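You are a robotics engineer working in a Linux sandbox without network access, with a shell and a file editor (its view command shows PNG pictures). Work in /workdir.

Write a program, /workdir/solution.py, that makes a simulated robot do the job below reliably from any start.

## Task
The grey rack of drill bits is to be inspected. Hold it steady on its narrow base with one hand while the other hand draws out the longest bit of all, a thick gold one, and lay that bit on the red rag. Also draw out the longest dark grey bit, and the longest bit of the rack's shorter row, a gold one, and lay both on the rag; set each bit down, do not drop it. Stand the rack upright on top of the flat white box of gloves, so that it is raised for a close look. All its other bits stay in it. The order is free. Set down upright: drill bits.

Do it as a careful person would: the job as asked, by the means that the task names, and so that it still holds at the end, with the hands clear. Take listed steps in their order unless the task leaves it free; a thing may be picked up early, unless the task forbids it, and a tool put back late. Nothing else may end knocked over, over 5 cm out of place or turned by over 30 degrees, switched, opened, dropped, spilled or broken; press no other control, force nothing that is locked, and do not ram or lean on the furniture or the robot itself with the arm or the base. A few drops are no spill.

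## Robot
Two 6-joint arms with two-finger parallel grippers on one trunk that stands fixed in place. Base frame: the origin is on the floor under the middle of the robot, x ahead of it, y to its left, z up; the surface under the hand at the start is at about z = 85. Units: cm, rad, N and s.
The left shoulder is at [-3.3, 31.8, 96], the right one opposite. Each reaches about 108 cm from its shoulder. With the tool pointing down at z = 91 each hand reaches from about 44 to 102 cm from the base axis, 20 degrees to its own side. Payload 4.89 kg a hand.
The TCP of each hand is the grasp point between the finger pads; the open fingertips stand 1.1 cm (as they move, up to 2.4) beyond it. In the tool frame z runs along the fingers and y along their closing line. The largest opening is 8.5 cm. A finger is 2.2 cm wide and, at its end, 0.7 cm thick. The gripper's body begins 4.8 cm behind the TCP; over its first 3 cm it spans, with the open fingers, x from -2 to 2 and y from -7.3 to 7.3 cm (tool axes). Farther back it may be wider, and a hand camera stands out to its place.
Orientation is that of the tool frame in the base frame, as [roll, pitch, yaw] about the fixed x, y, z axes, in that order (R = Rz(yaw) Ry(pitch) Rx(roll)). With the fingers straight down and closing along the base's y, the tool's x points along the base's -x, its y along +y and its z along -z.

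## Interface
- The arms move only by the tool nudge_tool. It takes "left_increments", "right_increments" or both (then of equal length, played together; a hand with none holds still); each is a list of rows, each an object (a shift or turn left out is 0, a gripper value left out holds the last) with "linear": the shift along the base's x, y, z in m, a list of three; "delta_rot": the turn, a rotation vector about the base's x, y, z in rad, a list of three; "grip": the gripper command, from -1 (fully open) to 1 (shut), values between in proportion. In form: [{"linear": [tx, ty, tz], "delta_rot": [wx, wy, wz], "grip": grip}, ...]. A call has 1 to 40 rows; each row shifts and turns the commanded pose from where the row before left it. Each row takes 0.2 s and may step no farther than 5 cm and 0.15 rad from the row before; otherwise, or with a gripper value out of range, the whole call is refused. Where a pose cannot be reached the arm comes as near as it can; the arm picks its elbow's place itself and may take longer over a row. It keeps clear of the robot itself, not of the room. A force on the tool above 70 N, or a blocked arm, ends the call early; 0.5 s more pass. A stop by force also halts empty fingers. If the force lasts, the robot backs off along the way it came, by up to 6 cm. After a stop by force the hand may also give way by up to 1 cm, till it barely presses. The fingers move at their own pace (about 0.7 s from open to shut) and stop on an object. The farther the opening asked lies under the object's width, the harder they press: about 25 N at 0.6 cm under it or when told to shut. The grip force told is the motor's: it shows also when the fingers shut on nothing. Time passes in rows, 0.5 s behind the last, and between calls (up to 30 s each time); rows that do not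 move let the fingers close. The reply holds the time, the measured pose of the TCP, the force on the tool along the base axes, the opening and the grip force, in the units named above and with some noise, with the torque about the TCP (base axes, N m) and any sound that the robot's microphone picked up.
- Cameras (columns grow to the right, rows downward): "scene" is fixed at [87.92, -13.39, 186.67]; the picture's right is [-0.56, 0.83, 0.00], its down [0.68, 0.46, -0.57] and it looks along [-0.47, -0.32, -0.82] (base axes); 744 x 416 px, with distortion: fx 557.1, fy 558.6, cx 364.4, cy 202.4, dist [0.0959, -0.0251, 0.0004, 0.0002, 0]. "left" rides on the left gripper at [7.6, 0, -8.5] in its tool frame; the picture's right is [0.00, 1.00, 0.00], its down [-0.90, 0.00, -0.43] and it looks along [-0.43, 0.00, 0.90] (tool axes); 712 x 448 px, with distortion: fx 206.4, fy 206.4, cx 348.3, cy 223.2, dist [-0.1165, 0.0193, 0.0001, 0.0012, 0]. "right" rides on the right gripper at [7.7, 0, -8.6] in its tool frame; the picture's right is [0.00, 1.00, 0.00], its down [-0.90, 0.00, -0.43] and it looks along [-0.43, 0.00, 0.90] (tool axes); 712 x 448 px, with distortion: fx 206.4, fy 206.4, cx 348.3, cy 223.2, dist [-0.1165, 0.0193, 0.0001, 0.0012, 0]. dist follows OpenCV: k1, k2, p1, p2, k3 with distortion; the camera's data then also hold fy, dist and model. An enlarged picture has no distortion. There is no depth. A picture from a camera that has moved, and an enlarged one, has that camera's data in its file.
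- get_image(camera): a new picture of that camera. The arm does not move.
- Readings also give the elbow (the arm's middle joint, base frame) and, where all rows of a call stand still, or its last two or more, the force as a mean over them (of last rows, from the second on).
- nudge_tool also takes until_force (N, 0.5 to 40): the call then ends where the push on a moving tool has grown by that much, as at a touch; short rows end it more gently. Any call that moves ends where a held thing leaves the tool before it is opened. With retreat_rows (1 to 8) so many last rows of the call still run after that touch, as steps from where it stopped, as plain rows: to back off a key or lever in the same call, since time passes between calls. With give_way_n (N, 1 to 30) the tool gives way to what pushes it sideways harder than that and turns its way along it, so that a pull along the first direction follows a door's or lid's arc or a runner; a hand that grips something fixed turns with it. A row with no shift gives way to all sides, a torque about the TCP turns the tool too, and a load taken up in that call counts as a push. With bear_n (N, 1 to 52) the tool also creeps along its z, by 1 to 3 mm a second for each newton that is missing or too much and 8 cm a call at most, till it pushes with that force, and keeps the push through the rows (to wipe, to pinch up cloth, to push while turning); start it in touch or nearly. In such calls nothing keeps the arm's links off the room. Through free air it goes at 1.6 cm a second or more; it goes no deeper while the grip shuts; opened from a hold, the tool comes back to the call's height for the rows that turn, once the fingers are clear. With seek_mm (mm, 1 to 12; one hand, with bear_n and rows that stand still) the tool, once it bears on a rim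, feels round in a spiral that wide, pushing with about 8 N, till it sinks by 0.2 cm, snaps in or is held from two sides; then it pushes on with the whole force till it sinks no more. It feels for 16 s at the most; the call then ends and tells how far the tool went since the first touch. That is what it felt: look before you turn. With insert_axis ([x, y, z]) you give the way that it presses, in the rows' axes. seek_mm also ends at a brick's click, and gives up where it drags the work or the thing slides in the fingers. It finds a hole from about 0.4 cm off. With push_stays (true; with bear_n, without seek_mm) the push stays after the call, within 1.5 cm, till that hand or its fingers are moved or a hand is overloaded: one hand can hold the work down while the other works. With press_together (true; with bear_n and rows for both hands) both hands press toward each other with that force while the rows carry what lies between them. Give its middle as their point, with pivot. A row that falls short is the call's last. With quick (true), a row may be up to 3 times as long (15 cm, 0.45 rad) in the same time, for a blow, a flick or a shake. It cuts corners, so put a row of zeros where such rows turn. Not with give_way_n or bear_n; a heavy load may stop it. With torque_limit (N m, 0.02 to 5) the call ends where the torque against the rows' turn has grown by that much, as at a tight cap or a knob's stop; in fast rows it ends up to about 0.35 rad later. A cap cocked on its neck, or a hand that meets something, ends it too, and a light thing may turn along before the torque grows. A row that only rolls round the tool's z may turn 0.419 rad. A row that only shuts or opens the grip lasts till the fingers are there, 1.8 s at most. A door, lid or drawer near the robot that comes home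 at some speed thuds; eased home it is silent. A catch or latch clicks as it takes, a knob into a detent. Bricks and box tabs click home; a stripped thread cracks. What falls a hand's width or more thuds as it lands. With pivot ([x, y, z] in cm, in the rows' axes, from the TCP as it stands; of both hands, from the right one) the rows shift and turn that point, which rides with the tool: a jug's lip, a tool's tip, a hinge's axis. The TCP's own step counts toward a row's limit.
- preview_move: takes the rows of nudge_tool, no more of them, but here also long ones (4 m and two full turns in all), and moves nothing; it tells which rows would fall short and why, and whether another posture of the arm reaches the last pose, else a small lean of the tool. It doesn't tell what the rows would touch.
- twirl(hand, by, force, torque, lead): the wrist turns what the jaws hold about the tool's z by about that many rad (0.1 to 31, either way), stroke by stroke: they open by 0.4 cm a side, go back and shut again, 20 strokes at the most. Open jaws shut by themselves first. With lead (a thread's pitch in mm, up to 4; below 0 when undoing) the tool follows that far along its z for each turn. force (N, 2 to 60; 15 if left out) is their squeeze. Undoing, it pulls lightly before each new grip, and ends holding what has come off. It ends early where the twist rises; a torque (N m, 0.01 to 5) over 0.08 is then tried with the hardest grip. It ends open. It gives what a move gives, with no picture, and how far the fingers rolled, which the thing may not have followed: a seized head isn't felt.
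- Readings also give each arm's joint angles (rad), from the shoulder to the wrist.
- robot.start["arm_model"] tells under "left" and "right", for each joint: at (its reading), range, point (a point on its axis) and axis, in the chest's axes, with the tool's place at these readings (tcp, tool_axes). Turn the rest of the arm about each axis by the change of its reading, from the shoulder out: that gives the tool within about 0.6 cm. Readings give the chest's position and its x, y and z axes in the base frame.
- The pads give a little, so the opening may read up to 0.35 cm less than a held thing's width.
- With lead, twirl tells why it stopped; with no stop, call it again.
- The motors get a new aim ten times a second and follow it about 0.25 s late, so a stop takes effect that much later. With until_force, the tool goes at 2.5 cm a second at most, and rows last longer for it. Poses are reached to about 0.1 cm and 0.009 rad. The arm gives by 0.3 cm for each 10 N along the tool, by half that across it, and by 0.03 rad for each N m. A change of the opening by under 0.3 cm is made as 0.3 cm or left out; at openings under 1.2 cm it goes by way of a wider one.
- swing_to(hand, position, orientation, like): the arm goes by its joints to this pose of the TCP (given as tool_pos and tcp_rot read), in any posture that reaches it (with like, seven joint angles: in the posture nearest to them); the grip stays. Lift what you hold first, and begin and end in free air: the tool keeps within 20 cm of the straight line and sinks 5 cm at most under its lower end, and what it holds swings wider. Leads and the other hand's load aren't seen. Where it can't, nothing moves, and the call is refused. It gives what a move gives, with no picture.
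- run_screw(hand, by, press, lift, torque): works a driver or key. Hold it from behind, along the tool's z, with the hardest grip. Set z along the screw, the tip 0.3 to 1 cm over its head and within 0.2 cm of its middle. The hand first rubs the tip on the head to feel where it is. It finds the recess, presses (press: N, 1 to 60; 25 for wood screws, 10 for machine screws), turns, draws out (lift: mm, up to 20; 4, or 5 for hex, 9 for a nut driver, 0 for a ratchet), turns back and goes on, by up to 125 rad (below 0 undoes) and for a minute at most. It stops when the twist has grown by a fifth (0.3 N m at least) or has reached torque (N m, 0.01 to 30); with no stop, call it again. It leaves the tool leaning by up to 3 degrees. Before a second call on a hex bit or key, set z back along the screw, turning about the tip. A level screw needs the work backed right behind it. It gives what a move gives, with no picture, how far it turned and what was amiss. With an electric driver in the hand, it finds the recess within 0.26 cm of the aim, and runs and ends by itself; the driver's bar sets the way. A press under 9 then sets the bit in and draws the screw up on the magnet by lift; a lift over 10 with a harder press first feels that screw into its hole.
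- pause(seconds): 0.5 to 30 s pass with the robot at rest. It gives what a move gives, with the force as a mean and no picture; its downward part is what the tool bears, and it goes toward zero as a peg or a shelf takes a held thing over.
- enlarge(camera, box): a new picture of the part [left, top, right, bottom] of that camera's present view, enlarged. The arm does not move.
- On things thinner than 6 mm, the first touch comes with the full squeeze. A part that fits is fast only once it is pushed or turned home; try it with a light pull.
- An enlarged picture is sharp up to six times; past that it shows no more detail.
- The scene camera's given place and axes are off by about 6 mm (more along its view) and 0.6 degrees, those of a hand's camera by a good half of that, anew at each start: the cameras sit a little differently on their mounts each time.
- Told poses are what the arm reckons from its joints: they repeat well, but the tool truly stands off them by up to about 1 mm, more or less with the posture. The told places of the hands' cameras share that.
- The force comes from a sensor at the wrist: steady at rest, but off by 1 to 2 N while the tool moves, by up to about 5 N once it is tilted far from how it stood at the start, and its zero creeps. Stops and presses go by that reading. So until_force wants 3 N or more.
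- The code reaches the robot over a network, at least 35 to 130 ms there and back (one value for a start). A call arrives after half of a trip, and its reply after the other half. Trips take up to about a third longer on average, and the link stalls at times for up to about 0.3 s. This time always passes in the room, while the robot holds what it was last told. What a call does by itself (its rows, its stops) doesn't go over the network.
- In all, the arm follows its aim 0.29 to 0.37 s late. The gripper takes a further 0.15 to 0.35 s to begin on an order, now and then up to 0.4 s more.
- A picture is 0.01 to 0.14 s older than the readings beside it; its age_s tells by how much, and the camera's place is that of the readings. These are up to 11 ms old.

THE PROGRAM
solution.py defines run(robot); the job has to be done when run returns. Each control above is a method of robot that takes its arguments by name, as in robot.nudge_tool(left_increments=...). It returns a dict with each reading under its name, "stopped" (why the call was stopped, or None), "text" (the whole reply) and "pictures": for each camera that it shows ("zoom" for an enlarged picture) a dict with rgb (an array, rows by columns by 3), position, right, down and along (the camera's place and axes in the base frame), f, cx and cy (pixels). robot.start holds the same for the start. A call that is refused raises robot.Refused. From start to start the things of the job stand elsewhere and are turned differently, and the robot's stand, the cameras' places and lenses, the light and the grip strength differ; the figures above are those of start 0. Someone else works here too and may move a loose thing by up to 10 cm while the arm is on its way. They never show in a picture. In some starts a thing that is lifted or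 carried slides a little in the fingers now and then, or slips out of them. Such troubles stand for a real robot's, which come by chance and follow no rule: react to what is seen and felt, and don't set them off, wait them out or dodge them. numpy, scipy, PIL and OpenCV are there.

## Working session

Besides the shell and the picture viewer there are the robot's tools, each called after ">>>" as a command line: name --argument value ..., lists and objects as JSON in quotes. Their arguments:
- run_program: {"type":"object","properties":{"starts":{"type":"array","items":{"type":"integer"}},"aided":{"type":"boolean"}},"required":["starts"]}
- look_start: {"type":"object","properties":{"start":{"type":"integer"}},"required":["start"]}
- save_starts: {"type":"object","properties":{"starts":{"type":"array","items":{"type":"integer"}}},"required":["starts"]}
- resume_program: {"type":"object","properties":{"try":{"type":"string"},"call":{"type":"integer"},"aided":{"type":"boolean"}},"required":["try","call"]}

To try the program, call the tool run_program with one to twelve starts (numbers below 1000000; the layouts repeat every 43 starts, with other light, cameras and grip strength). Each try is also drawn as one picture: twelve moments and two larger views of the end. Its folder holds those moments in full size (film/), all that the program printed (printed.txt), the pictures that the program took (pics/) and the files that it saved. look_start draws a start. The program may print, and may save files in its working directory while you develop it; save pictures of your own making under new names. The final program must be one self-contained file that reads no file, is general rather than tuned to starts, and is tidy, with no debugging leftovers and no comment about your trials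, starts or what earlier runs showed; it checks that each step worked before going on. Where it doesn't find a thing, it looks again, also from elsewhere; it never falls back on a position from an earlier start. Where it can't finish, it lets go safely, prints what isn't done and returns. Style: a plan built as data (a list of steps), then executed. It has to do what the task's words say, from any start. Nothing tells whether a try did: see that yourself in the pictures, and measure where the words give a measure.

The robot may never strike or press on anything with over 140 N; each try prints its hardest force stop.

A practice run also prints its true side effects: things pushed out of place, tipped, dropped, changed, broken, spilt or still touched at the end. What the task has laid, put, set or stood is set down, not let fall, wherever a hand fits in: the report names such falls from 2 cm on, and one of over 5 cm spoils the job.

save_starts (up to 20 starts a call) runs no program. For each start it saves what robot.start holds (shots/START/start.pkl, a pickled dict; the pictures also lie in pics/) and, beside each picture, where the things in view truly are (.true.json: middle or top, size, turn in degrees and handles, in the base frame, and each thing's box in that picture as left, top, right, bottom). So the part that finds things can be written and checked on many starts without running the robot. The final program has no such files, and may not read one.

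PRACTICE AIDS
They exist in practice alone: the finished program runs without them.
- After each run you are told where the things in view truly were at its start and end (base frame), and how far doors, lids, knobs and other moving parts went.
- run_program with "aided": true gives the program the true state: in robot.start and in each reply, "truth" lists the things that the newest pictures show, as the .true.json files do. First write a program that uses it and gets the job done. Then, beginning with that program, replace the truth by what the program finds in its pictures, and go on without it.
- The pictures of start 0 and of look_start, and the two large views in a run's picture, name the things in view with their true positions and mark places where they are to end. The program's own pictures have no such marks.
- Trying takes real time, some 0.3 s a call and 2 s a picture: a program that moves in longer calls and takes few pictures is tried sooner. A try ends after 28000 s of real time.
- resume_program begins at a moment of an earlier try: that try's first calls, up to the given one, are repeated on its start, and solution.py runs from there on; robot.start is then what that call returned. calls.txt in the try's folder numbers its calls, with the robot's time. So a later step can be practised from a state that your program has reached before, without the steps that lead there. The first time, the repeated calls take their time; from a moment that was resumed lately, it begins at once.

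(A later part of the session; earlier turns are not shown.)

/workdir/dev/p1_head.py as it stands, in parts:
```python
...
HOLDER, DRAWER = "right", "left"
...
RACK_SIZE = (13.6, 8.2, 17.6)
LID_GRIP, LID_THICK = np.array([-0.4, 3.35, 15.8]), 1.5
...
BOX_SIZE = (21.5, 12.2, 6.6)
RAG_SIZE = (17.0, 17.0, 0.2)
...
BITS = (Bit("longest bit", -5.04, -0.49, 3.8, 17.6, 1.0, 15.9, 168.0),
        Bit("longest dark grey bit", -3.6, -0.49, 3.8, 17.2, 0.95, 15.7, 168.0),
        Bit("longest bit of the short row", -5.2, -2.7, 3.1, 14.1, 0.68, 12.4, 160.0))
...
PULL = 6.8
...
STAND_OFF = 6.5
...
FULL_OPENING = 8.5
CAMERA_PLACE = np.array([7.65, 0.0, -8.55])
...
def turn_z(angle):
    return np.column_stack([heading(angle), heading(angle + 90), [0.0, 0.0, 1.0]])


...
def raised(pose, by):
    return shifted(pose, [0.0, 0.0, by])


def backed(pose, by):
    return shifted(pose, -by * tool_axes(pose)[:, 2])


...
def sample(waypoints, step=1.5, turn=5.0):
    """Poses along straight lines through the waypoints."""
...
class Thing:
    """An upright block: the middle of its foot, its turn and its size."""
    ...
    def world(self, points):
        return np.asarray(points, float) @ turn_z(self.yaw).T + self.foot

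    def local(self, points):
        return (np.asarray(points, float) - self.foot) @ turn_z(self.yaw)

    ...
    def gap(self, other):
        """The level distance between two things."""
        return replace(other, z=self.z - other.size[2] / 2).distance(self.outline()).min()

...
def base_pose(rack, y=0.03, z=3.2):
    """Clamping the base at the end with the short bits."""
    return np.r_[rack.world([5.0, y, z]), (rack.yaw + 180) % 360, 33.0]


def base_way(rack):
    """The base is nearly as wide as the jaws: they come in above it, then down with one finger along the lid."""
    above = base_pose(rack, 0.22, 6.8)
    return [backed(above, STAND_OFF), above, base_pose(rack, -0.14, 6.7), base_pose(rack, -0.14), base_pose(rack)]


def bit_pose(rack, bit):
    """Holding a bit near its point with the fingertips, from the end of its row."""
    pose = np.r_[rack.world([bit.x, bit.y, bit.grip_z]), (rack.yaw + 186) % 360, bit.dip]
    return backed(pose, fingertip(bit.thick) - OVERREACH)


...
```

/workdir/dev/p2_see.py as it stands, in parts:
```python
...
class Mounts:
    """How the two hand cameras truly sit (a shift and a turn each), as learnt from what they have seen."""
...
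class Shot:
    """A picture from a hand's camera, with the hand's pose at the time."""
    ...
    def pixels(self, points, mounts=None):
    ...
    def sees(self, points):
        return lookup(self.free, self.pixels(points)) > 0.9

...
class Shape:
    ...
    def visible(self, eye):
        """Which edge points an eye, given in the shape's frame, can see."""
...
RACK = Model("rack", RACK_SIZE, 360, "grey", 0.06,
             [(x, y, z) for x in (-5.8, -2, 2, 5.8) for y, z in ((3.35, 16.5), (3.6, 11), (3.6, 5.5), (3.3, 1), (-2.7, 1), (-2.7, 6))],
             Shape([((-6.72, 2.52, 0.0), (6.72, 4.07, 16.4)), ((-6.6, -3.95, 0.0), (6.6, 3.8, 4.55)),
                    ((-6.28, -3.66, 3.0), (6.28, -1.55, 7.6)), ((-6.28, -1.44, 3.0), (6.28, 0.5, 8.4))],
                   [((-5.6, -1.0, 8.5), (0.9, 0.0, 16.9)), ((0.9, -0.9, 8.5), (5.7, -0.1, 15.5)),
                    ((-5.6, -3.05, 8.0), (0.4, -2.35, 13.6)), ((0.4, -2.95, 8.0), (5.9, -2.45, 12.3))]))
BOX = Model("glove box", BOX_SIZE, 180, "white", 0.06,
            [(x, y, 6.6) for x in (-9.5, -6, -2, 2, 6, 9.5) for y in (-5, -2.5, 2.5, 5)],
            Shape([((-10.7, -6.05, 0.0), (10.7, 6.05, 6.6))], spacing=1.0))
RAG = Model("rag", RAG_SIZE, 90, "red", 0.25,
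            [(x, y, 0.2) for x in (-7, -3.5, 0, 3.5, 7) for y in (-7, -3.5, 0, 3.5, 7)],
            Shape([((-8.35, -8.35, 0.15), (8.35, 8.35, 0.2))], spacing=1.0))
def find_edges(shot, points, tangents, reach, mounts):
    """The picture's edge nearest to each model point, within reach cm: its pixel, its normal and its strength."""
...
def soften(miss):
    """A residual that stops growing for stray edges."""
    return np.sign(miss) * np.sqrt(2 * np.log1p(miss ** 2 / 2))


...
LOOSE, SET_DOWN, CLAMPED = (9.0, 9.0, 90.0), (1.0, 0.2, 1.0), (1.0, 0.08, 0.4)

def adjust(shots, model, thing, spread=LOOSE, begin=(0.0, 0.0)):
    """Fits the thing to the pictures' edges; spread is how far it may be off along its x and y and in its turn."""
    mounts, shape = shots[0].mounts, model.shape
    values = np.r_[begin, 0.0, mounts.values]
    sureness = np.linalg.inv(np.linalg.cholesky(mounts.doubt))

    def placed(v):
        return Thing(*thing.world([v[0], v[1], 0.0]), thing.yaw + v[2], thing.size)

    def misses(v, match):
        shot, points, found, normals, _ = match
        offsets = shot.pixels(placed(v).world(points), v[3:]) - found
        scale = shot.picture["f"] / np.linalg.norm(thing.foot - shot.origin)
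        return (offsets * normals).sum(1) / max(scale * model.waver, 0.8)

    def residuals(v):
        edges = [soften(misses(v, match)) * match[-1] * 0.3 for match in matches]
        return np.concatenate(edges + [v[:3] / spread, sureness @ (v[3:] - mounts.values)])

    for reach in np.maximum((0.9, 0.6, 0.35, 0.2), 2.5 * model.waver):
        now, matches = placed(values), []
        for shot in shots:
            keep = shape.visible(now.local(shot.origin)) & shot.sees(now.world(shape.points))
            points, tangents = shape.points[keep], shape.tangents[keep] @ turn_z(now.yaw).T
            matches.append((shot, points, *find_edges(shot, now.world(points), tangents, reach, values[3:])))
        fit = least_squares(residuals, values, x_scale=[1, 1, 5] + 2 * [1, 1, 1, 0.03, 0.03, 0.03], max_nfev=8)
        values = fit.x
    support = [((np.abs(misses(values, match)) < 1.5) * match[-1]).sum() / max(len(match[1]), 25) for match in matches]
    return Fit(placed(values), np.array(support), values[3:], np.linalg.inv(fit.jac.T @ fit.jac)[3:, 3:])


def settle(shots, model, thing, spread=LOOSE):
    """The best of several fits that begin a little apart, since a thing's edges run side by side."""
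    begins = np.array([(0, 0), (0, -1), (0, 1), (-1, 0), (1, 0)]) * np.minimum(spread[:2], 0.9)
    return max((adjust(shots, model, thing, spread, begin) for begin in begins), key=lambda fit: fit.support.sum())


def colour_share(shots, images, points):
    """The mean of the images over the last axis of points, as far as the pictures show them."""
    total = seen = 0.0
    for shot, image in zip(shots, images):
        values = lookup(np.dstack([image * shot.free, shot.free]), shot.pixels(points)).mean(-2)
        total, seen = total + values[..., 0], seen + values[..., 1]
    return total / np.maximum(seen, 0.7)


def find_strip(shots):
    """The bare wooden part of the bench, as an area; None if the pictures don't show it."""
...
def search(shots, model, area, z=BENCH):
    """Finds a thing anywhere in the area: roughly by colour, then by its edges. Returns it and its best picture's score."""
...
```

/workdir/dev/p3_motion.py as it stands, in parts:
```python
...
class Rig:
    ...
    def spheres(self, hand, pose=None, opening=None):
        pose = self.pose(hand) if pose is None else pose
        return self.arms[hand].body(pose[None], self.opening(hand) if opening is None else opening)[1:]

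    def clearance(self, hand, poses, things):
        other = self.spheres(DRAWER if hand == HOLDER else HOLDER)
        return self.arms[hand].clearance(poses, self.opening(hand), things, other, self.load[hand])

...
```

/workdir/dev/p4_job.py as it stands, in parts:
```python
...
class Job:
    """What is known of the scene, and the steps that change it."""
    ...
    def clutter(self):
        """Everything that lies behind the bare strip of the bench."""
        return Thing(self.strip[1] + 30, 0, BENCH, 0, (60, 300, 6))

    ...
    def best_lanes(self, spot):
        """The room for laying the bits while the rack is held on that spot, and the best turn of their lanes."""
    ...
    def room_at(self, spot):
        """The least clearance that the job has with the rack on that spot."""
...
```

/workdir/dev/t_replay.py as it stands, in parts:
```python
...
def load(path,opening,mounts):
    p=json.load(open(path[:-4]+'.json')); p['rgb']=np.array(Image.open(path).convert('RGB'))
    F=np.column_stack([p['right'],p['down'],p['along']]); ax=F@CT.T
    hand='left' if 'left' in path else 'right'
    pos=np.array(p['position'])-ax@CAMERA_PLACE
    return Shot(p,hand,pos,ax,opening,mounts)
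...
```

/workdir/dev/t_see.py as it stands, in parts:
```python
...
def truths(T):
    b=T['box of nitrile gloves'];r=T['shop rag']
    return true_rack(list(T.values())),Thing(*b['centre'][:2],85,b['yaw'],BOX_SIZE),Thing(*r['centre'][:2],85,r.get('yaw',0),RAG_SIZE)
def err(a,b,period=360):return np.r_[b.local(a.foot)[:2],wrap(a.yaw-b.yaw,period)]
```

View /workdir/runs/024_start874/film.png

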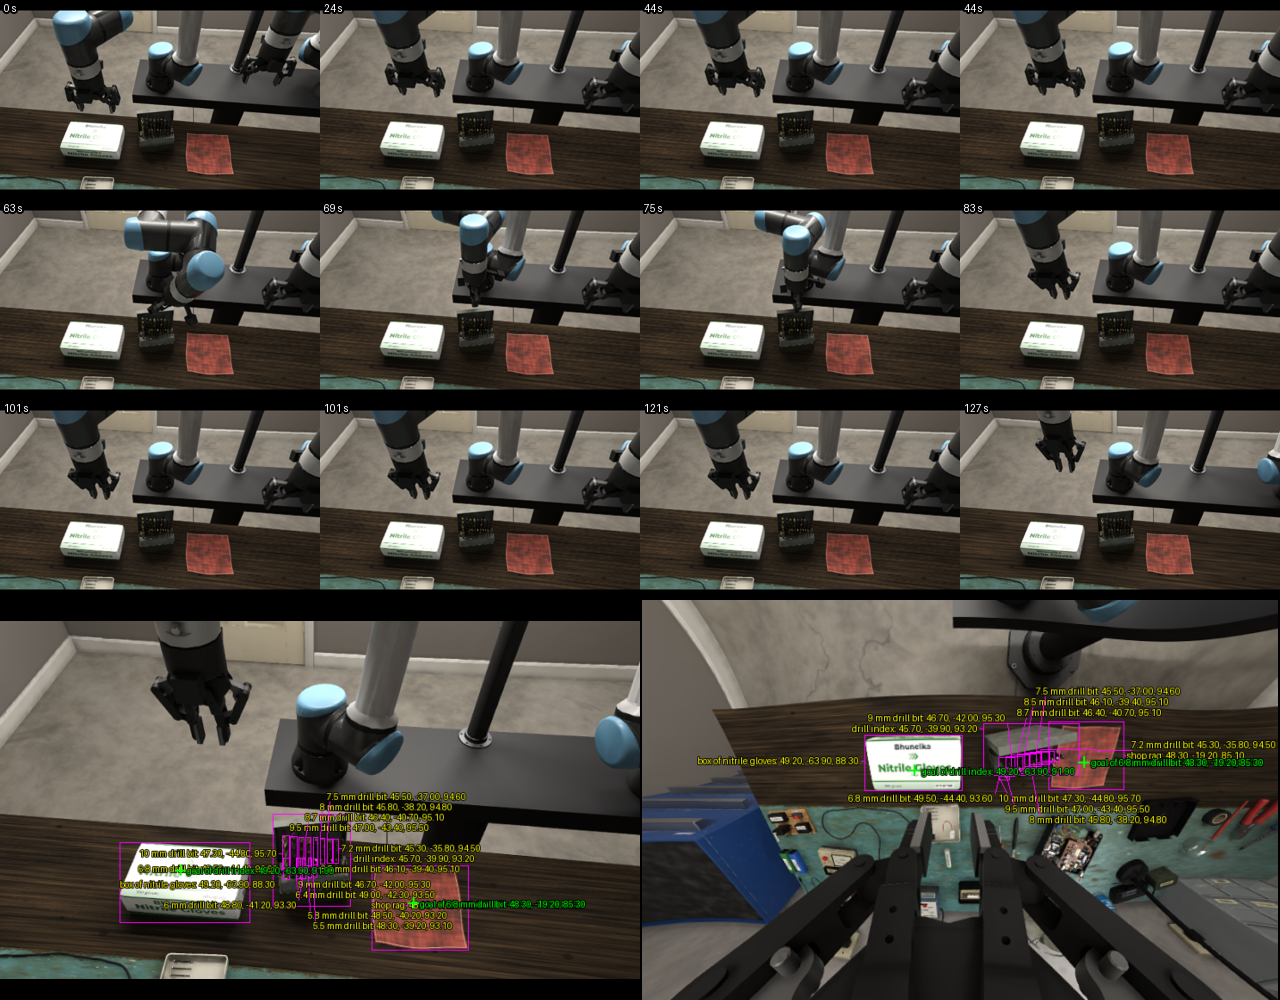

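```bash
cd /workdir/dev && cat t_fake.py | head -90; cat > _a.py <<'E'
from t_replay import *
import cv2, pickle
d='/workdir/runs/024_start874/pics/'
P=lambda t:np.array([t.x,t.y,t.yaw])
for a,b in [('003','004'),('009','010'),('015','016'),('033','034')]:
    m=Mounts(); sh=[load(d+a+'_left.png',8.5,m),load(d+b+'_right.png',8.5 if a!='033' else 2.7,m)]
    st=find_strip(sh); ar=st+np.array([2,-2,2,-2])
    R=[search(sh,M,ar) for M in (RAG,BOX,RACK)]
    print(a,np.array(st),[(P(t),round(float(s),2)) for t,s in R])
    if a=='015':
        rack=R[2][0]; views=sh; ims=[]
        for k,o in (('019',8.5),('023',2.7)):
            s=load(d+k+'_right.png',o,m); views=views+[s]
            f=settle(views,RACK,rack); print('   ',k,P(f.thing),f.support,f.mounts,'lid err',Thing(45.7,-39.9,85,103,RACK_SIZE).local(f.thing.world(LID_GRIP))-LID_GRIP)
            im=cv2.resize((255*(s.picture['rgb']/255.)**.6).astype(np.uint8),None,fx=2,fy=2)
            k=RACK.shape.visible(f.thing.local(s.origin))
            for u,v in s.pixels(f.thing.world(RACK.shape.points[k]),f.mounts): cv2.circle(im,(int(2*u+1),int(2*v+1)),1,(0,255,0),-1)
            ims.append(im[:700,300:1100])
        Image.fromarray(np.hstack(ims)).save('/tmp/a.png')
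E
python3 _a.py
```

```text
"""kinematic dry run of the plan: perception replaced by the truth"""
from t_see import *
exec(open('p3_motion.py').read()+open('p4_job.py').read())
class Fake:
    Refused=RuntimeError
    def __init__(s,d):
        s.start=d;s.r={k:v for k,v in d.items() if k!='pictures'};s.calls=0;s.pics=0
        s.az={h:180. for h in('left','right')}
    def pause(s,seconds):
        s.r=dict(s.r,t=s.r['t']+seconds,right_force=[0,0,-9 if s.job.held[HOLDER]=='lid' else 0]);s.calls+=1;return s.r
    def nudge_tool(s,until_force=None,**k):
        (key,rows),=k.items();h=key.split('_')[0];r=s.r=dict(s.r);s.calls+=1
        p=np.array(r[h+'_tool_pos']);R=Rotation.from_euler('xyz',r[h+'_tcp_rot']);r['stopped']=None;p0=p
        for row in rows:
            assert np.linalg.norm(row.get('linear',0))<=.05 and np.linalg.norm(row.get('delta_rot',0))<=.15,row
            p=p+100*np.array(row.get('linear',[0,0,0]));R=Rotation.from_rotvec(row.get('delta_rot',[0,0,0]))*R
            A=R.as_matrix();s.az[h]+=wrap(np.degrees(np.arctan2(A[0,1],-A[1,1]))-s.az[h])
            if 'grip' in row:r[h+'_grip_width']=(1-row['grip'])*4.25 or s.width;r['t']+=1
        r['t']+=.5+.2*len(rows)
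        if until_force and s.job.held[h] and p[2]<p0[2]:r['stopped']='touch';p[2]+=.9
        r[h+'_tool_pos']=p;r[h+'_tcp_rot']=R.as_euler('xyz');r[h+'_joint angles']=[np.radians(s.az[h]-180)*(1 if h=='right' else -1),0,0,0,0,0,0]
        return r
def dry(s,rng=None):
    d,T=load(s);rack,box,rag=truths(T);W={'rack':rack,'glove box':box,'rag':rag};strip=(rag.x-14.5,rag.x+15,rag.y-101,25.)
    while rng is not None:
        n=rng.choice(list(W));a=rng.uniform(0,360);t=W[n];v=heading(a)*rng.uniform(5,10);t=replace(t,x=t.x+v[0],y=t.y+v[1],yaw=t.yaw+rng.uniform(-20,20));o=t.outline()
        if all(min(t.gap(u),u.gap(t))>1 for m,u in W.items() if m!=n) and o[:,0].min()>strip[0] and o[:,0].max()<strip[1] and o[:,1].min()>strip[2]:W[n]=t;break
    f=Fake(d);low=[];cur=['']
    class J(Job):
        def shoot(j,h):f.pics+=1;return h
        def find(j,m,shots,z=85):return W[m.name]
        def confirm_rack(j,shot,n=0):j.views=[1]
        def confirm_box(j):f.pics+=1
        def find_bits(j,shot):
            for b in j.drawn:
                if b not in j.lying:u=j.lanes_used[-1];j.lying[b]=Thing(*j.rag.world(u.foot),u.yaw+j.rag.yaw,u.size)
        def pinch(j,h,w,what):f.width=w;Job.pinch(j,h,w,what)
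    j=f.job=J(f);j.strip=strip;tr=j.rig.travel
    def travel(h,goal,things,step=4.,turn=7.):
        way=j.rig.route(h,goal,things)
        if way:
            g=j.rig.clearance(h,sample(way),things);k=int(g.argmin());names=['slack','fore','hand','load','self']+[str(tuple(np.round(t.size,1).tolist())) for t in things]+['other']
            ends=[round(float(j.rig.clearance(h,w[None],things)[k]),1) for w in (way[0],way[-1])]
            low.append((round(g.min(),1),h,str(j.held[h])[:12],len(way),round(sample(way)[:,2].max()-max(way[0][2],way[-1][2]),1),names[k],ends,cur[0]))
        tr(h,goal,things,step,turn)
    j.rig.travel=travel;spot=None
    for st in PLAN:
        cur[0]=st.action.__name__
        try:getattr(j,st.action.__name__)(*st.arguments)
        except Trouble as e:print(s,'FAIL',st.words,e,'|',*[f'{n} {t.x:.0f} {t.y:.0f} {t.yaw:.0f}' for n,t in W.items()],spot);return
        if st.action is Job.hold_base:spot=(round(j.rack.x-W['rag'].x),round(j.rack.y-W['rag'].y),round(wrap(j.rack.yaw)),round(float(j.room_at(j.rack)),1))
    hops=[l for l in low if l[4]>0.5 and l[2]!='None']
    if min(low)[0]<.9 or [h for h in hops if h[4]>2] or spot[3]<1.5 or spot[1]>0 or '-v' in sys.argv:print(s,spot,j.lane_turn,'t',round(f.r['t']),f.calls,f.pics,'min',*min(low),[tuple(map(str,h[1:5])) for h in hops if h[4]>2])
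if __name__=='__main__':
    t0=time.process_time()
    for s in range(43):dry(s,np.random.default_rng(s+100*int(sys.argv[1])) if int(sys.argv[1]) else None)
    print((time.process_time()-t0)/43)
003 [  33.5   62.  -120.5   25. ] [(array([ 47.48, -19.45,   0.99]), 0.89), (array([ 48.29, -64.18,  90.51]), 0.99), (array([ 44.85, -39.5 , 102.42]), 0.7)]
009 [  33.5   62.  -120.5   25. ] [(array([ 47.49, -19.43,   1.06]), 0.89), (array([ 48.29, -64.21,  90.5 ]), 0.99), (array([ 44.86, -39.49, 102.45]), 0.7)]
015 [  33.5   62.  -120.5   25. ] [(array([ 47.47, -19.4 ,   1.28]), 0.88), (array([ 48.29, -64.22,  90.64]), 0.99), (array([ 44.86, -39.47, 102.5 ]), 0.68)]
    019 [ 45.02 -39.84 102.74] [0.79 0.78 0.53] [ 0.22  0.11 -0.05 -0.    0.   -0.    0.01  0.05  0.18 -0.    0.   -0.  ] lid err [ 0.23  0.65 -0.  ]
    023 [ 44.89 -39.31 102.23] [0.78 0.67 0.42 0.78] [-0.58 -0.05  0.14 -0.    0.    0.01  0.24 -0.04  0.24 -0.    0.    0.  ] lid err [ 0.8   0.66 -0.  ]
033 [  33.5   62.  -120.5   25. ] [(array([ 47.47, -19.44,   0.98]), 0.89), (array([ 48.29, -64.23,  90.65]), 0.99), (array([ 44.87, -39.5 , 102.46]), 0.67)]
```

View /tmp/a.png

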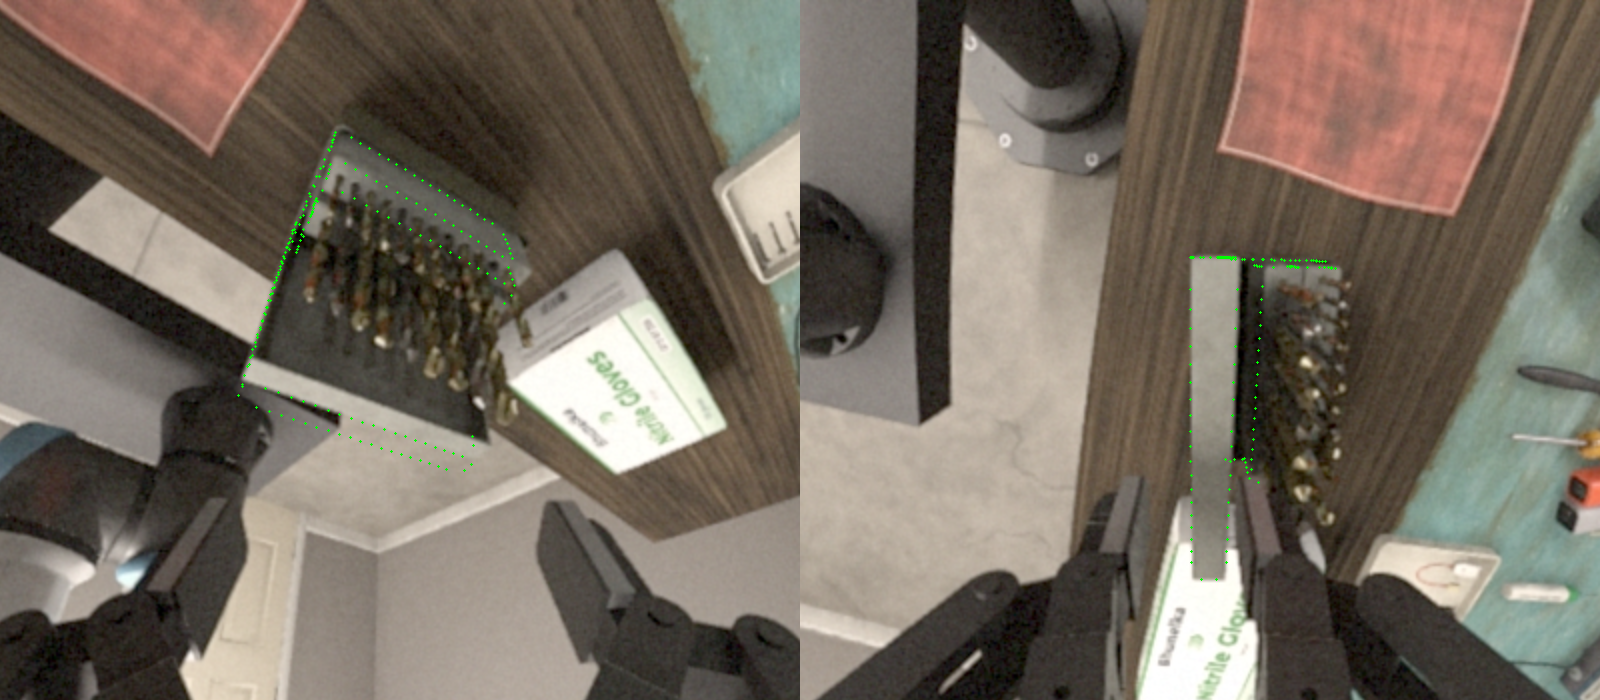

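```bash
cd /workdir/dev && cat t_seq.py; cat common.py; head -30 t_see.py; ls ../runs/024_start874 ../runs/016_start14; ls ../runs | cut -c1-3 | uniq -c | tr '\n' ' '; nproc
```

```text
from t_see import *
import glob
runs=[os.path.basename(p) for p in sorted(glob.glob('/workdir/runs/01[123]_*'))]
part=int(sys.argv[1]); rng=np.random.default_rng(part)
for r in runs[part::2]:
    S=run_shots(r+'/../'+r) if False else None
    D='/workdir/runs/'+r
    S=run_shots(r)
    if len(S)<4 or S[2]['tag']!='inspect_rack' or S[3]['tag']!='lift_rack': continue
    M=Mounts(); sh=[mk(e,M) for e in S[:4]]; t=true_rack(S[0]['truth']) or true_rack(S[1]['truth'])
    out=[]
    for off in ((0,.9),(0,-.9),(.8,.8),(-.8,-.8)):
        g=Thing(*t.world([*off,0]),t.yaw+rng.normal()*1.5,RACK_SIZE)
        t0=time.time();f=settle(sh[:2],RACK,g); f4=settle(sh,RACK,f.thing)
        out.append((np.abs(err(f.thing,t)),np.abs(err(f4.thing,t)),f4.support))
    o=[np.max([x[i] for x in out],0) for i in (0,1)]
    # displaced
    bad=[]
    for k in range(4):
        a=rng.uniform(0,360);g=Thing(*(t.foot+rng.uniform(3,10)*heading(a)),t.yaw+rng.normal()*8,RACK_SIZE)
        f=settle(sh[3:],RACK,g,(.5,.5,1)); bad.append(f.support[0])
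    print(r,o[0],o[1],np.min([x[2] for x in out],0),'bad',np.array(bad),round(time.time()-t0,1),flush=True)
import pickle, json, glob, os, numpy as np, cv2
def load(s):
    d=pickle.load(open(f'/workdir/shots/{s}/start.pkl','rb'))
    T={}
    for c in ('scene','left','right'):
        for t in json.load(open(f'/workdir/shots/{s}/pics/000_{c}.true.json'))['things']:
            T.setdefault(t['name'],t)
    return d,T
def starts():
    return sorted(int(os.path.basename(p)) for p in glob.glob('/workdir/shots/*'))
def proj(c,P):
    d=np.asarray(P,float)-c['position'];z=d@c['along'];x=d@c['right']/z;y=d@c['down']/z
    if 'dist' in c:
        k1,k2,p1,p2,k3=c['dist'];r=x*x+y*y;g=1+k1*r+k2*r*r+k3*r**3
        x,y=x*g+2*p1*x*y+p2*(r+2*x*x),y*g+p1*(r+2*y*y)+2*p2*x*y
    return c['cx']+c['f']*x,c['cy']+c.get('fy',c['f'])*y
def run_shots(run):
    """the hand pictures of a run, with what was logged beside them"""
    D='/workdir/runs/'+run; log=json.load(open(D+'/log.json')); out=[]
    files=[f for f in sorted(glob.glob(D+'/pics/*.png')) if not os.path.basename(f).startswith('000')]
    i=0
    for e in log:
        while i<len(files):
            c=json.load(open(files[i][:-3]+'json')); i+=1
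            if np.abs(np.array(c['position'])-e['pos']).max()<0.011:
                c={k:np.array(v) if isinstance(v,list) else v for k,v in c.items()}
                c['rgb']=cv2.imread(files[i-1])[...,::-1].copy(); out.append(dict(e,pic=c,file=files[i-1])); break
    return out
def montage(ims,cols,path,size=None,gamma=0.75):
    size=size or ims[0].shape[1::-1]
    ims=[cv2.resize((255*(i/255.)**gamma).astype('u1'),size,interpolation=cv2.INTER_AREA) for i in ims]
    ims+=[0*ims[0]]*(-len(ims)%cols)
    cv2.imwrite(path,np.vstack([np.hstack(ims[i:i+cols]) for i in range(0,len(ims),cols)])[...,::-1])
from common import *
import sys,time
exec(open('p1_head.py').read()+open('p2_see.py').read())
np.set_printoptions(precision=2,suppress=True,linewidth=170)
BITXY={'10':(-5.036,-.495),'9.5':(-3.6,-.495),'9':(-2.211,-.495),'8.7':(-.864,-.495),'8.5':(.443,-.495),'8':(1.729,-.495),'7.5':(2.969,-.495),'7.2':(4.164,-.495),'7':(5.322,-.495),'6.8':(-5.198,-2.7),'6.4':(-2.987,-2.7),'6':(-1.917,-2.7),'5.8':(-.869,-2.7),'5.5':(.125,-2.7),'5.2':(1.123,-2.7),'5':(2.073,-2.7),'4.8':(3.038,-2.7),'4.5':(3.944,-2.7),'4.2':(4.841,-2.7),'4':(5.695,-2.7)}
def true_rack(things):
    T={t['name']:t for t in things}
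    if 'drill index' not in T:return None
    r=T['drill index'];A=[(0,0)];B=[r['centre'][:2]];r0=Thing(*r['centre'][:2],r['foot_top_z'][0],r['yaw'],RACK_SIZE)
    for n,t in T.items():
        if 'bit' in n and np.hypot(*(r0.local(t['centre'])[:2]-BITXY[n.split()[0]]))<.3 and t['tilt']<2:A.append(BITXY[n.split()[0]]);B.append(t['centre'][:2])
    A=np.c_[A,np.zeros(len(A))]
    f=least_squares(lambda v:np.r_[(Thing(v[0],v[1],0,v[2],0).world(A)[:,:2]-B).ravel()/.03,(v[2]-r['yaw'])/.3],[r0.x,r0.y,r0.yaw])
    return Thing(f.x[0],f.x[1],r0.z,f.x[2],RACK_SIZE)
def mk(e,M):return Shot(e['pic'],e['hand'],np.array(e['tool']),np.array(e['axes']),e['opening'],M)
def start_shot(d,h,M):return Shot(d['pictures'][h],h,np.array(d[h+'_tool_pos']),Rotation.from_euler('xyz',d[h+'_tcp_rot']).as_matrix(),d[h+'_grip_width'],M)
def overlay(shot,shape,thing,k=1,im=None,col=(255,0,255)):
    if im is None:
        im=cv2.resize(shot.picture['rgb'],None,fx=k,fy=k,interpolation=cv2.INTER_CUBIC);m=cv2.resize(shot.free,im.shape[1::-1])
        im[m<.5]=im[m<.5]//2+np.array([0,0,50],'u1')
    for p in shot.pixels(thing.world(shape.points[shape.visible(thing.local(shot.origin))])):
        if np.abs(p).max()<3000:cv2.circle(im,tuple(((p+.5)*k-.5).round().astype(int).tolist()),1,col,-1)
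    return im
def truths(T):
    b=T['box of nitrile gloves'];r=T['shop rag']
    return true_rack(list(T.values())),Thing(*b['centre'][:2],85,b['yaw'],BOX_SIZE),Thing(*r['centre'][:2],85,r.get('yaw',0),RAG_SIZE)
def err(a,b,period=360):return np.r_[b.local(a.foot)[:2],wrap(a.yaw-b.yaw,period)]
../runs/016_start14:
calls.txt
film
film.png
log.json
log.txt
pics
printed.txt
solution.py

../runs/024_start874:
calls.txt
film
film.png
pics
printed.txt
solution.py
      1 004       1 005       1 006       1 007       1 008       2 009       2 010       8 011      10 012      12 013      10 014       4 015       6 016       1 017       1 018       1 019      10 020       7 021       4 022      12 023      12 024 2
```

```bash
cd /workdir/dev && cat > _b.py <<'E'
from t_replay import *
import pickle
st=pickle.load(open('/workdir/shots/14/start.pkl','rb'))
class R: start=st
j=Job(R); j.strip=(33.5,62.,-120.5,25.); j.rag=Thing(47.48,-19.45,85,1,RAG_SIZE); j.box=Thing(48.29,-64.18,85,90.5,BOX_SIZE); j.rack=Thing(44.85,-39.5,85,102.4,RACK_SIZE)
def parts(spot):
    things,arms=[j.box,j.clutter()],j.rig.arms
    holding=sample(base_way(spot)+[backed(base_pose(spot),STAND_OFF)])
    drawing=np.array([backed(raised(bit_pose(spot,bit),up),back) for bit,up,back in product(BITS,(0,PULL),(0,STAND_OFF))])
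    holder=j.rig.spheres(HOLDER,base_pose(spot),RACK_SIZE[1])
    return np.r_[spot.gap(j.rag),spot.gap(j.box)],np.minimum(arms[HOLDER].clearance(holding,FULL_OPENING,things),9),np.minimum(arms[DRAWER].clearance(drawing,2.,things,holder),9),np.array(j.best_lanes(spot))
out=[]
for x,y,yaw in product(np.arange(38,60,1.),np.arange(-50,-25,1.),range(-130,0,5)):
    s=Thing(x,y,85,yaw,RACK_SIZE); r=j.room_at(s)
    if r>-1: out.append((r,x,y,yaw))
out.sort(reverse=True)
for r,x,y,yaw in out[:12]: print(round(r,2),x,y,yaw,*parts(Thing(x,y,85,yaw,RACK_SIZE)))
print(len(out),sum(o[0]>1 for o in out))
E
python3 _b.py; grep -E "stand_rack|reach/hold" ../runs/016_start14/log.txt | head -5
```

```text
1.82 40.0 -36.0 -100 [ 0.85 10.07] [5.28 9.   9.   9.   9.   1.82 9.   9.  ] [2.34 4.29 9.   9.   9.   9.   9.   8.05] [  3. 225.]
1.64 41.0 -36.0 -100 [ 0.67 10.06] [5.55 9.   9.   9.   9.   1.64 9.   9.  ] [2.22 4.31 9.   9.   9.   9.   9.   8.05] [  3. 225.]
1.35 40.0 -36.0 -95 [ 1.05 10.34] [6.12 9.   9.   9.   9.   1.35 9.   9.  ] [3.72 4.14 9.   9.   9.   9.   9.   8.05] [  3. 225.]
1.31 40.0 -37.0 -100 [1.85 9.07] [5.52 9.   9.   9.   9.   1.31 9.   9.  ] [2.52 4.27 9.   9.   9.   9.   9.   8.05] [  3. 225.]
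1.3 41.0 -37.0 -100 [1.67 9.06] [5.79 9.   9.   9.   9.   1.3  9.   9.  ] [2.4  4.29 9.   9.   9.   9.   9.   8.05] [  3. 225.]
1.25 47.0 -37.0 -55 [1.11 8.51] [8.25 9.   9.   9.   9.   1.25 1.87 9.  ] [9.   3.87 9.   9.   9.   9.   9.   1.52] [  3. 225.]
1.12 48.0 -37.0 -55 [1.13 8.51] [8.22 9.   9.   9.   9.   1.24 1.12 9.  ] [9.   3.87 9.   9.   9.   9.   9.   2.18] [  3. 225.]
1.06 41.0 -37.0 -105 [1.32 8.84] [4.92 9.   9.   9.   9.   1.18 9.   9.  ] [1.06 4.53 9.   9.   9.   9.   7.81 8.05] [  3. 225.]
1.04 40.0 -37.0 -95 [2.03 9.34] [6.36 9.   9.   9.   9.   1.04 9.   9.  ] [3.89 4.13 9.   9.   9.   9.   9.   8.05] [  3. 225.]
0.94 42.0 -37.0 -105 [1.28 8.84] [5.18 9.   9.   9.   9.   1.17 9.   9.  ] [0.94 4.55 9.   9.   9.   9.   7.09 8.05] [  3. 225.]
0.93 49.0 -37.0 -60 [1.14 8.49] [7.92 9.   9.   9.   9.   1.1  0.93 9.  ] [9.   3.87 9.   9.   9.   9.   9.   4.76] [  3. 225.]
0.91 40.0 -38.0 -95 [3.01 8.34] [6.6  9.   9.   9.   9.   0.91 9.   9.  ] [4.05 4.12 9.   9.   9.   9.   9.   8.05] [  3. 225.]
384 9
45.6   r stand_rack/bring_rack 10 [ 43.47 -36.8  100.85 260.31  89.89] F [0.0, -0.1, -8.0] T [-0.02, -0.39, 0.02] 1.49 stopped in row 9 (right hand): the force on the tool changed by as much as was asked; the commanded pose now l
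46.8   r stand_rack/bring_rack 2 [ 43.39 -36.8  100.84 260.31  89.94] F [0.2, 0.2, -3.6] T [0.02, -0.42, 0.02] 1.49 
48.5   r leave/stand_rack 1 [ 43.4  -36.81 100.85 260.31  89.94] F [-0.1, -0.3, 0.2] T [0.05, -0.02, 0.01] 2.71 
50.8   r leave/stand_rack 8 [ 43.35 -36.8  107.16 260.31  89.94] F [0.1, 0.0, 0.0] T [0.02, 0.01, -0.02] 2.71 
50.8 pic 4 right stand_rack
```

```bash
cd /workdir/dev && cat > t_first.py <<'E'
"""replays survey + slant view + lid view of every run, with extra camera errors; prints the lid's error"""
import os; os.environ['OMP_NUM_THREADS']=os.environ['OPENBLAS_NUM_THREADS']='1'
from t_see import *
from multiprocessing import Pool
cv2.setNumThreads(1)
if len(sys.argv)>2: exec(open(sys.argv[2]).read())
CT=np.array([[0,1,0],[-.902,0,-.432],[-.432,0,.902]]).T
def pic(path):
    p={k:np.array(v) if isinstance(v,list) else v for k,v in json.load(open(path[:-4]+'.json')).items()}; p['rgb']=cv2.imread(path)[...,::-1].copy(); return p
def shot(p,hand,opening,M,extra):
    F=np.column_stack([p['right'],p['down'],p['along']]); ax=F@CT.T; pos=p['position']-ax@CAMERA_PLACE
    e=extra[hand]; G=F@Rotation.from_rotvec(e[3:]).as_matrix()
    q=dict(p,position=p['position']+F@e[:3],right=G[:,0],down=G[:,1],along=G[:,2])
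    return Shot(q,hand,pos,ax,opening,M)
def one(a):
    run,seed=a
    fs=[f for f in sorted(glob.glob(run+'/pics/*.png')) if not os.path.basename(f).startswith('000')][:4]
    if run.endswith('874'): fs=[run+f'/pics/{k}.png' for k in ('015_left','016_right','019_right','023_right')]
    hands=[f[:-4].split('_')[-1] for f in fs]
    if hands!=['left','right','right','right']: return
    P=[pic(f) for f in fs]
    if abs(P[3]['position'][2]-115.85)>.5 or P[2]['position'][2]>122: return
    t=truths(load(int(run.split('start')[1])%43)[1])[0]
    rng=np.random.default_rng([seed,int(run.split('start')[1])]); s=0.7*(seed>0)
    extra={h:s*rng.normal(size=6)*[.35,.35,.45,.006,.006,.006] for h in('left','right')}
    M=Mounts(); sh=[shot(p,h,o,M,extra) for p,h,o in zip(P,hands,(8.5,8.5,8.5,2.7))]
    t0=time.process_time()
    g=max((adjust(sh[:2],RACK,Thing(*t.world([*rng.normal(size=2)*.4,0]),t.yaw+rng.normal(),RACK_SIZE)) for _ in range(2)),key=lambda f:f.support.sum()).thing
    f3=settle(sh[:3],RACK,g); f4=settle(sh,RACK,g)
    return os.path.basename(run),seed,err(g,t),err(f3.thing,t),t.local(f4.thing.world(LID_GRIP))[:2]-LID_GRIP[:2],f4.support,time.process_time()-t0
if __name__=='__main__':
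    runs=[r for r in sorted(glob.glob('/workdir/runs/0[12]*')) if os.path.basename(r)[:3] in('012','013','014','016','023','024')]
    seeds=[int(x) for x in sys.argv[1].split(',')]
    with Pool(2) as p: R=[r for r in p.map(one,[(r,s) for s in seeds for r in runs],1) if r]
    for s in seeds:
        Q=[r for r in R if r[1]==s]; e=np.abs([r[4] for r in Q])
        print('seed',s,len(Q),'lid y',np.percentile(e[:,1],[50,90,100]),'x',np.percentile(e[:,0],[50,90,100]),'bad',(e[:,1]>.45).sum(),'cpu',round(np.mean([r[6] for r in Q]),1))
        for r in Q:
            if abs(r[4][1])>.4 or r[5][-1]<.6 or abs(r[4][0])>.8: print('   ',*r[:6])
E
time python3 t_first.py 0,1
```

```text
seed 0 58 lid y [0.07 0.17 0.65] x [0.06 0.16 0.87] bad 1 cpu 2.8
    024_start874 0 [ 0.25  0.71 -0.3 ] [ 0.28  0.64 -0.19] [0.87 0.65] [0.78 0.67 0.4  0.78]
seed 1 58 lid y [0.08 0.36 0.81] x [0.07 0.23 0.37] bad 5 cpu 2.8
    013_start26 1 [-0.11 -0.43 -0.2 ] [ 0.07 -0.28 -0.08] [-0.35 -0.72] [0.32 0.84 0.72 0.45]
    014_start427 1 [-0.01  0.2  -0.28] [-0.35  0.34 -0.46] [-0.31  0.52] [0.82 0.67 0.53 0.57]
    016_start14 1 [-0.17  0.43 -0.56] [ 0.18  0.66 -0.66] [0.18 0.7 ] [0.66 0.73 0.38 0.23]
    023_start631 1 [ 0.09  0.29 -0.37] [ 0.03  0.16 -0.1 ] [0.31 0.81] [0.76 0.72 0.58 0.58]
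    024_start892 1 [ 0.25 -0.35  0.01] [ 0.91 -0.85  0.34] [ 0.37 -0.49] [0.83 0.54 0.33 0.89]
    024_start902 1 [ 0.13 -0.03 -0.25] [-0.17  0.28  0.31] [-0.17  0.42] [0.97 0.79 0.5  0.72]
real	2m52.182s
user	5m35.994s
sys	0m1.463s
```

```bash
cd /workdir/dev && python3 - <<'E'
s=open('p2_see.py').read()
a=s.index('def adjust('); b=s.index('def colour_share(')
base=s[a:b]
v=base.replace("def misses(v, match):","def misses(v, match, tolerance):").replace("max(scale * model.waver, 0.8)","max(scale * tolerance, 0.8)")
v=v.replace("def residuals(v):","def residuals(v, tolerance):").replace("soften(misses(v, match))","soften(misses(v, match, tolerance))")
v=v.replace("for reach in np.maximum((0.9, 0.6, 0.35, 0.2), 2.5 * model.waver):","for reach, tolerance in np.maximum(STAGES, [2.5 * model.waver, model.waver]):")
v=v.replace("least_squares(residuals, values, ","least_squares(residuals, values, args=(tolerance,), ").replace("misses(values, match))","misses(values, match, model.waver))")
open('v1.py','w').write("STAGES=((0.9,0.3),(0.6,0.15),(0.35,0.06),(0.2,0.06))\n"+v)
open('v2.py','w').write("STAGES=((1.2,0.5),(0.9,0.25),(0.6,0.12),(0.35,0.06),(0.2,0.06))\n"+v)
E
python3 t_first.py 0,1 v1.py; python3 t_first.py 0,1 v2.py
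```

```text
seed 0 58 lid y [0.07 0.17 0.66] x [0.06 0.16 0.88] bad 1 cpu 2.8
    024_start874 0 [ 0.24  0.72 -0.16] [ 0.28  0.64 -0.18] [0.88 0.66] [0.79 0.67 0.42 0.78]
seed 1 58 lid y [0.08 0.19 0.81] x [0.07 0.18 0.55] bad 3 cpu 2.8
    014_start427 1 [-0.01  0.2  -0.32] [-0.34  0.33 -0.5 ] [-0.23  0.41] [0.81 0.6  0.48 0.5 ]
    016_start14 1 [-0.17  0.43 -0.57] [ 0.16  0.67 -0.64] [0.55 0.65] [0.67 0.76 0.31 0.25]
    023_start631 1 [ 0.1   0.29 -0.35] [ 0.03  0.16 -0.07] [0.31 0.81] [0.75 0.72 0.58 0.61]
    024_start892 1 [ 0.24 -0.35  0.01] [ 0.86 -0.75  0.63] [ 0.35 -0.47] [0.83 0.56 0.35 0.89]
    024_start902 1 [ 0.13 -0.02 -0.24] [-0.17  0.28  0.29] [-0.17  0.42] [0.97 0.79 0.5  0.7 ]
seed 0 58 lid y [0.07 0.13 0.59] x [0.05 0.15 0.79] bad 1 cpu 3.5
    024_start874 0 [ 0.14  0.76 -0.32] [ 0.28  0.64 -0.19] [0.79 0.59] [0.79 0.67 0.4  0.8 ]
seed 1 58 lid y [0.08 0.15 0.83] x [0.06 0.14 0.39] bad 1 cpu 3.3
    013_start26 1 [-0.26 -0.28 -0.1 ] [ 0.06 -0.3  -0.07] [-0.39  0.83] [0.73 0.56 0.57 0.8 ]
    016_start14 1 [-0.22  0.45 -0.52] [-0.14  0.37 -0.41] [-0.    0.02] [0.69 0.74 0.55 0.58]
    024_start902 1 [ 0.13 -0.02 -0.24] [-0.17  0.28  0.3 ] [-0.17  0.43] [0.97 0.79 0.49 0.76]
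```

```bash
cd /workdir/dev && cat > _c.py <<'E'
import sys; sys.argv=['x','0','v2.py']
from t_first import *
run='/workdir/runs/024_start874'
fs=[run+f'/pics/{k}.png' for k in ('015_left','016_right','019_right','023_right')]
t=truths(load(14)[1])[0]; z={h:np.zeros(6) for h in('left','right')}
M=Mounts(); sh=[shot(pic(f),h,o,M,z) for f,h,o in zip(fs,['left','right','right','right'],(8.5,8.5,8.5,2.7))]
for i,s in enumerate(sh):
    for b in ((0,0),(0,.7),(0,-.7),(0,1.6)):
        f=adjust([s],RACK,t,begin=b); print(i,b,err(f.thing,t),f.support)
f=adjust(sh,RACK,t); print('all from truth',err(f.thing,t),f.support,f.mounts*np.tile([1,1,1,57,57,57],2))
f=adjust(sh,RACK,t,(.05,.05,.2)); print('all at truth',err(f.thing,t),f.support,f.mounts*np.tile([1,1,1,57,57,57],2))
for b in ((0,0),(0,-.9),(0,-1.8)):
  f=adjust(sh[:3],RACK,Thing(*t.world([.25,.7,0]),t.yaw,RACK_SIZE),begin=b); print('3',b,err(f.thing,t),f.support,f.mounts*np.tile([1,1,1,57,57,57],2))
E
python3 _c.py
```

```text
0 (0, 0) [0.26 0.18 7.63] [0.51]
0 (0, 0.7) [ 0.32  0.83 -0.62] [0.79]
0 (0, -0.7) [ 0.12 -0.52 -1.52] [0.42]
0 (0, 1.6) [ 0.28  0.85 -0.51] [0.79]
1 (0, 0) [ 0.02  0.69 -0.22] [0.8]
1 (0, 0.7) [ 0.02  0.69 -0.23] [0.8]
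1 (0, -0.7) [-0.13 -0.76  0.74] [0.61]
1 (0, 1.6) [ 0.02  0.69 -0.22] [0.8]
2 (0, 0) [ 0.66 -0.72  0.83] [0.64]
2 (0, 0.7) [0.64 0.63 1.11] [0.58]
2 (0, -0.7) [ 0.65 -0.73  0.77] [0.61]
2 (0, 1.6) [ 0.39  0.92 -3.43] [0.43]
3 (0, 0) [ 0.87  0.08 -0.05] [0.82]
3 (0, 0.7) [ 0.87  0.08 -0.05] [0.82]
3 (0, -0.7) [ 0.88  0.08 -0.07] [0.82]
3 (0, 1.6) [ 0.86  1.64 -0.33] [0.51]
all from truth [ 0.06 -0.04  0.29] [0.38 0.76 0.55 0.87] [ 0.06  0.61  0.46 -0.33  0.16 -0.15 -0.07  0.2   0.19 -0.27 -0.   -0.06]
all at truth [ 0.03 -0.03  0.07] [0.37 0.77 0.59 0.8 ] [ 0.06  0.64  0.53 -0.24  0.17 -0.17 -0.06  0.22  0.13 -0.25 -0.04 -0.05]
3 (0, 0) [ 0.28  0.64 -0.19] [0.79 0.79 0.53] [ 0.23  0.11 -0.06 -0.08  0.01 -0.03  0.02  0.05  0.18 -0.08  0.09 -0.11]
3 (0, -0.9) [ 0.78 -0.76  0.22] [0.39 0.53 0.62] [-0.1   0.16 -0.31 -0.02 -0.16 -0.04  0.29 -0.09  0.11 -0.03  0.24  0.05]
3 (0, -1.8) [ 0.28 -0.95  0.26] [0.41 0.69 0.58] [ 0.31  0.16 -0.22 -0.1   0.09 -0.02  0.1   0.11  0.13 -0.12  0.14 -0.09]
```

```bash
cd /workdir/dev && cat > v3.py <<'E'
Fit = namedtuple("Fit", "thing support mounts doubt values")
STAGES = ((0.9, 0.4), (0.6, 0.15), (0.35, 0.06), (0.2, 0.06))
def adjust(shots, model, thing, spread=LOOSE, begins=None):
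    mounts, shape = shots[0].mounts, model.shape
    begins = begins or [np.r_[0.0, 0.0, 0.0, mounts.values]] * len(shots)
    values = np.mean(begins, 0)
    sureness = np.linalg.inv(np.linalg.cholesky(mounts.doubt))

    def placed(v):
        return Thing(*thing.world([v[0], v[1], 0.0]), thing.yaw + v[2], thing.size)

    def matched(shot, v, reach):
        now = placed(v)
        keep = shape.visible(now.local(shot.origin)) & shot.sees(now.world(shape.points))
        points, tangents = shape.points[keep], shape.tangents[keep] @ turn_z(now.yaw).T
        return shot, points, *find_edges(shot, now.world(points), tangents, reach, v[3:])

    def misses(v, match, tolerance):
        shot, points, found, normals, _ = match
        offsets = shot.pixels(placed(v).world(points), v[3:]) - found
        scale = shot.picture["f"] / np.linalg.norm(thing.foot - shot.origin)
        return (offsets * normals).sum(1) / max(scale * tolerance, 0.8)

    def residuals(v, tolerance):
        edges = [soften(misses(v, match, tolerance)) * match[-1] * 0.3 * tolerance**POW/0.06**POW for match in matches]
        return np.concatenate(edges + [v[:3] / spread, sureness @ (v[3:] - mounts.values)])

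    for reach, tolerance in np.maximum(STAGES, [2.5 * model.waver, model.waver]):
        matches = [matched(shot, begin, reach) for shot, begin in zip(shots, begins)]
        fit = least_squares(residuals, values, args=(tolerance,), x_scale=[1, 1, 5] + 2 * [1, 1, 1, 0.03, 0.03, 0.03], max_nfev=8)
        values, begins = fit.x, [fit.x] * len(shots)
    support = [((np.abs(misses(values, match, model.waver)) < 1.5) * match[-1]).sum() / max(len(match[1]), 25) for match in matches]
    return Fit(placed(values), np.array(support), values[3:], np.linalg.inv(fit.jac.T @ fit.jac)[3:, 3:], values)
POW=0
def settle(shots, model, thing, spread=LOOSE):
    shifts = np.array([(0, 0), (0, -1), (0, 1), (-1, 0), (1, 0)]) * np.minimum(spread[:2], 0.9)
    begins = [np.r_[shift, 0.0, shots[0].mounts.values] for shift in shifts]

    def best(group, choices):
        return max((adjust(group, model, thing, spread, choice) for choice in choices), key=lambda fit: fit.support.sum())

    singly = [best([shot], [[begin] for begin in begins]).values for shot in shots]
    return best(shots, [singly] + [[begin] * len(shots) for begin in begins])
E
python3 t_first.py 0,1 v3.py
```

```text
seed 0 58 lid y [0.07 0.14 0.23] x [0.06 0.15 0.28] bad 0 cpu 5.3
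seed 1 58 lid y [0.07 0.12 0.19] x [0.06 0.14 0.27] bad 0 cpu 5.3
    016_start14 1 [-0.15  0.44 -0.63] [-0.13 -0.06 -0.4 ] [-0.01  0.01] [0.68 0.76 0.56 0.6 ]
```

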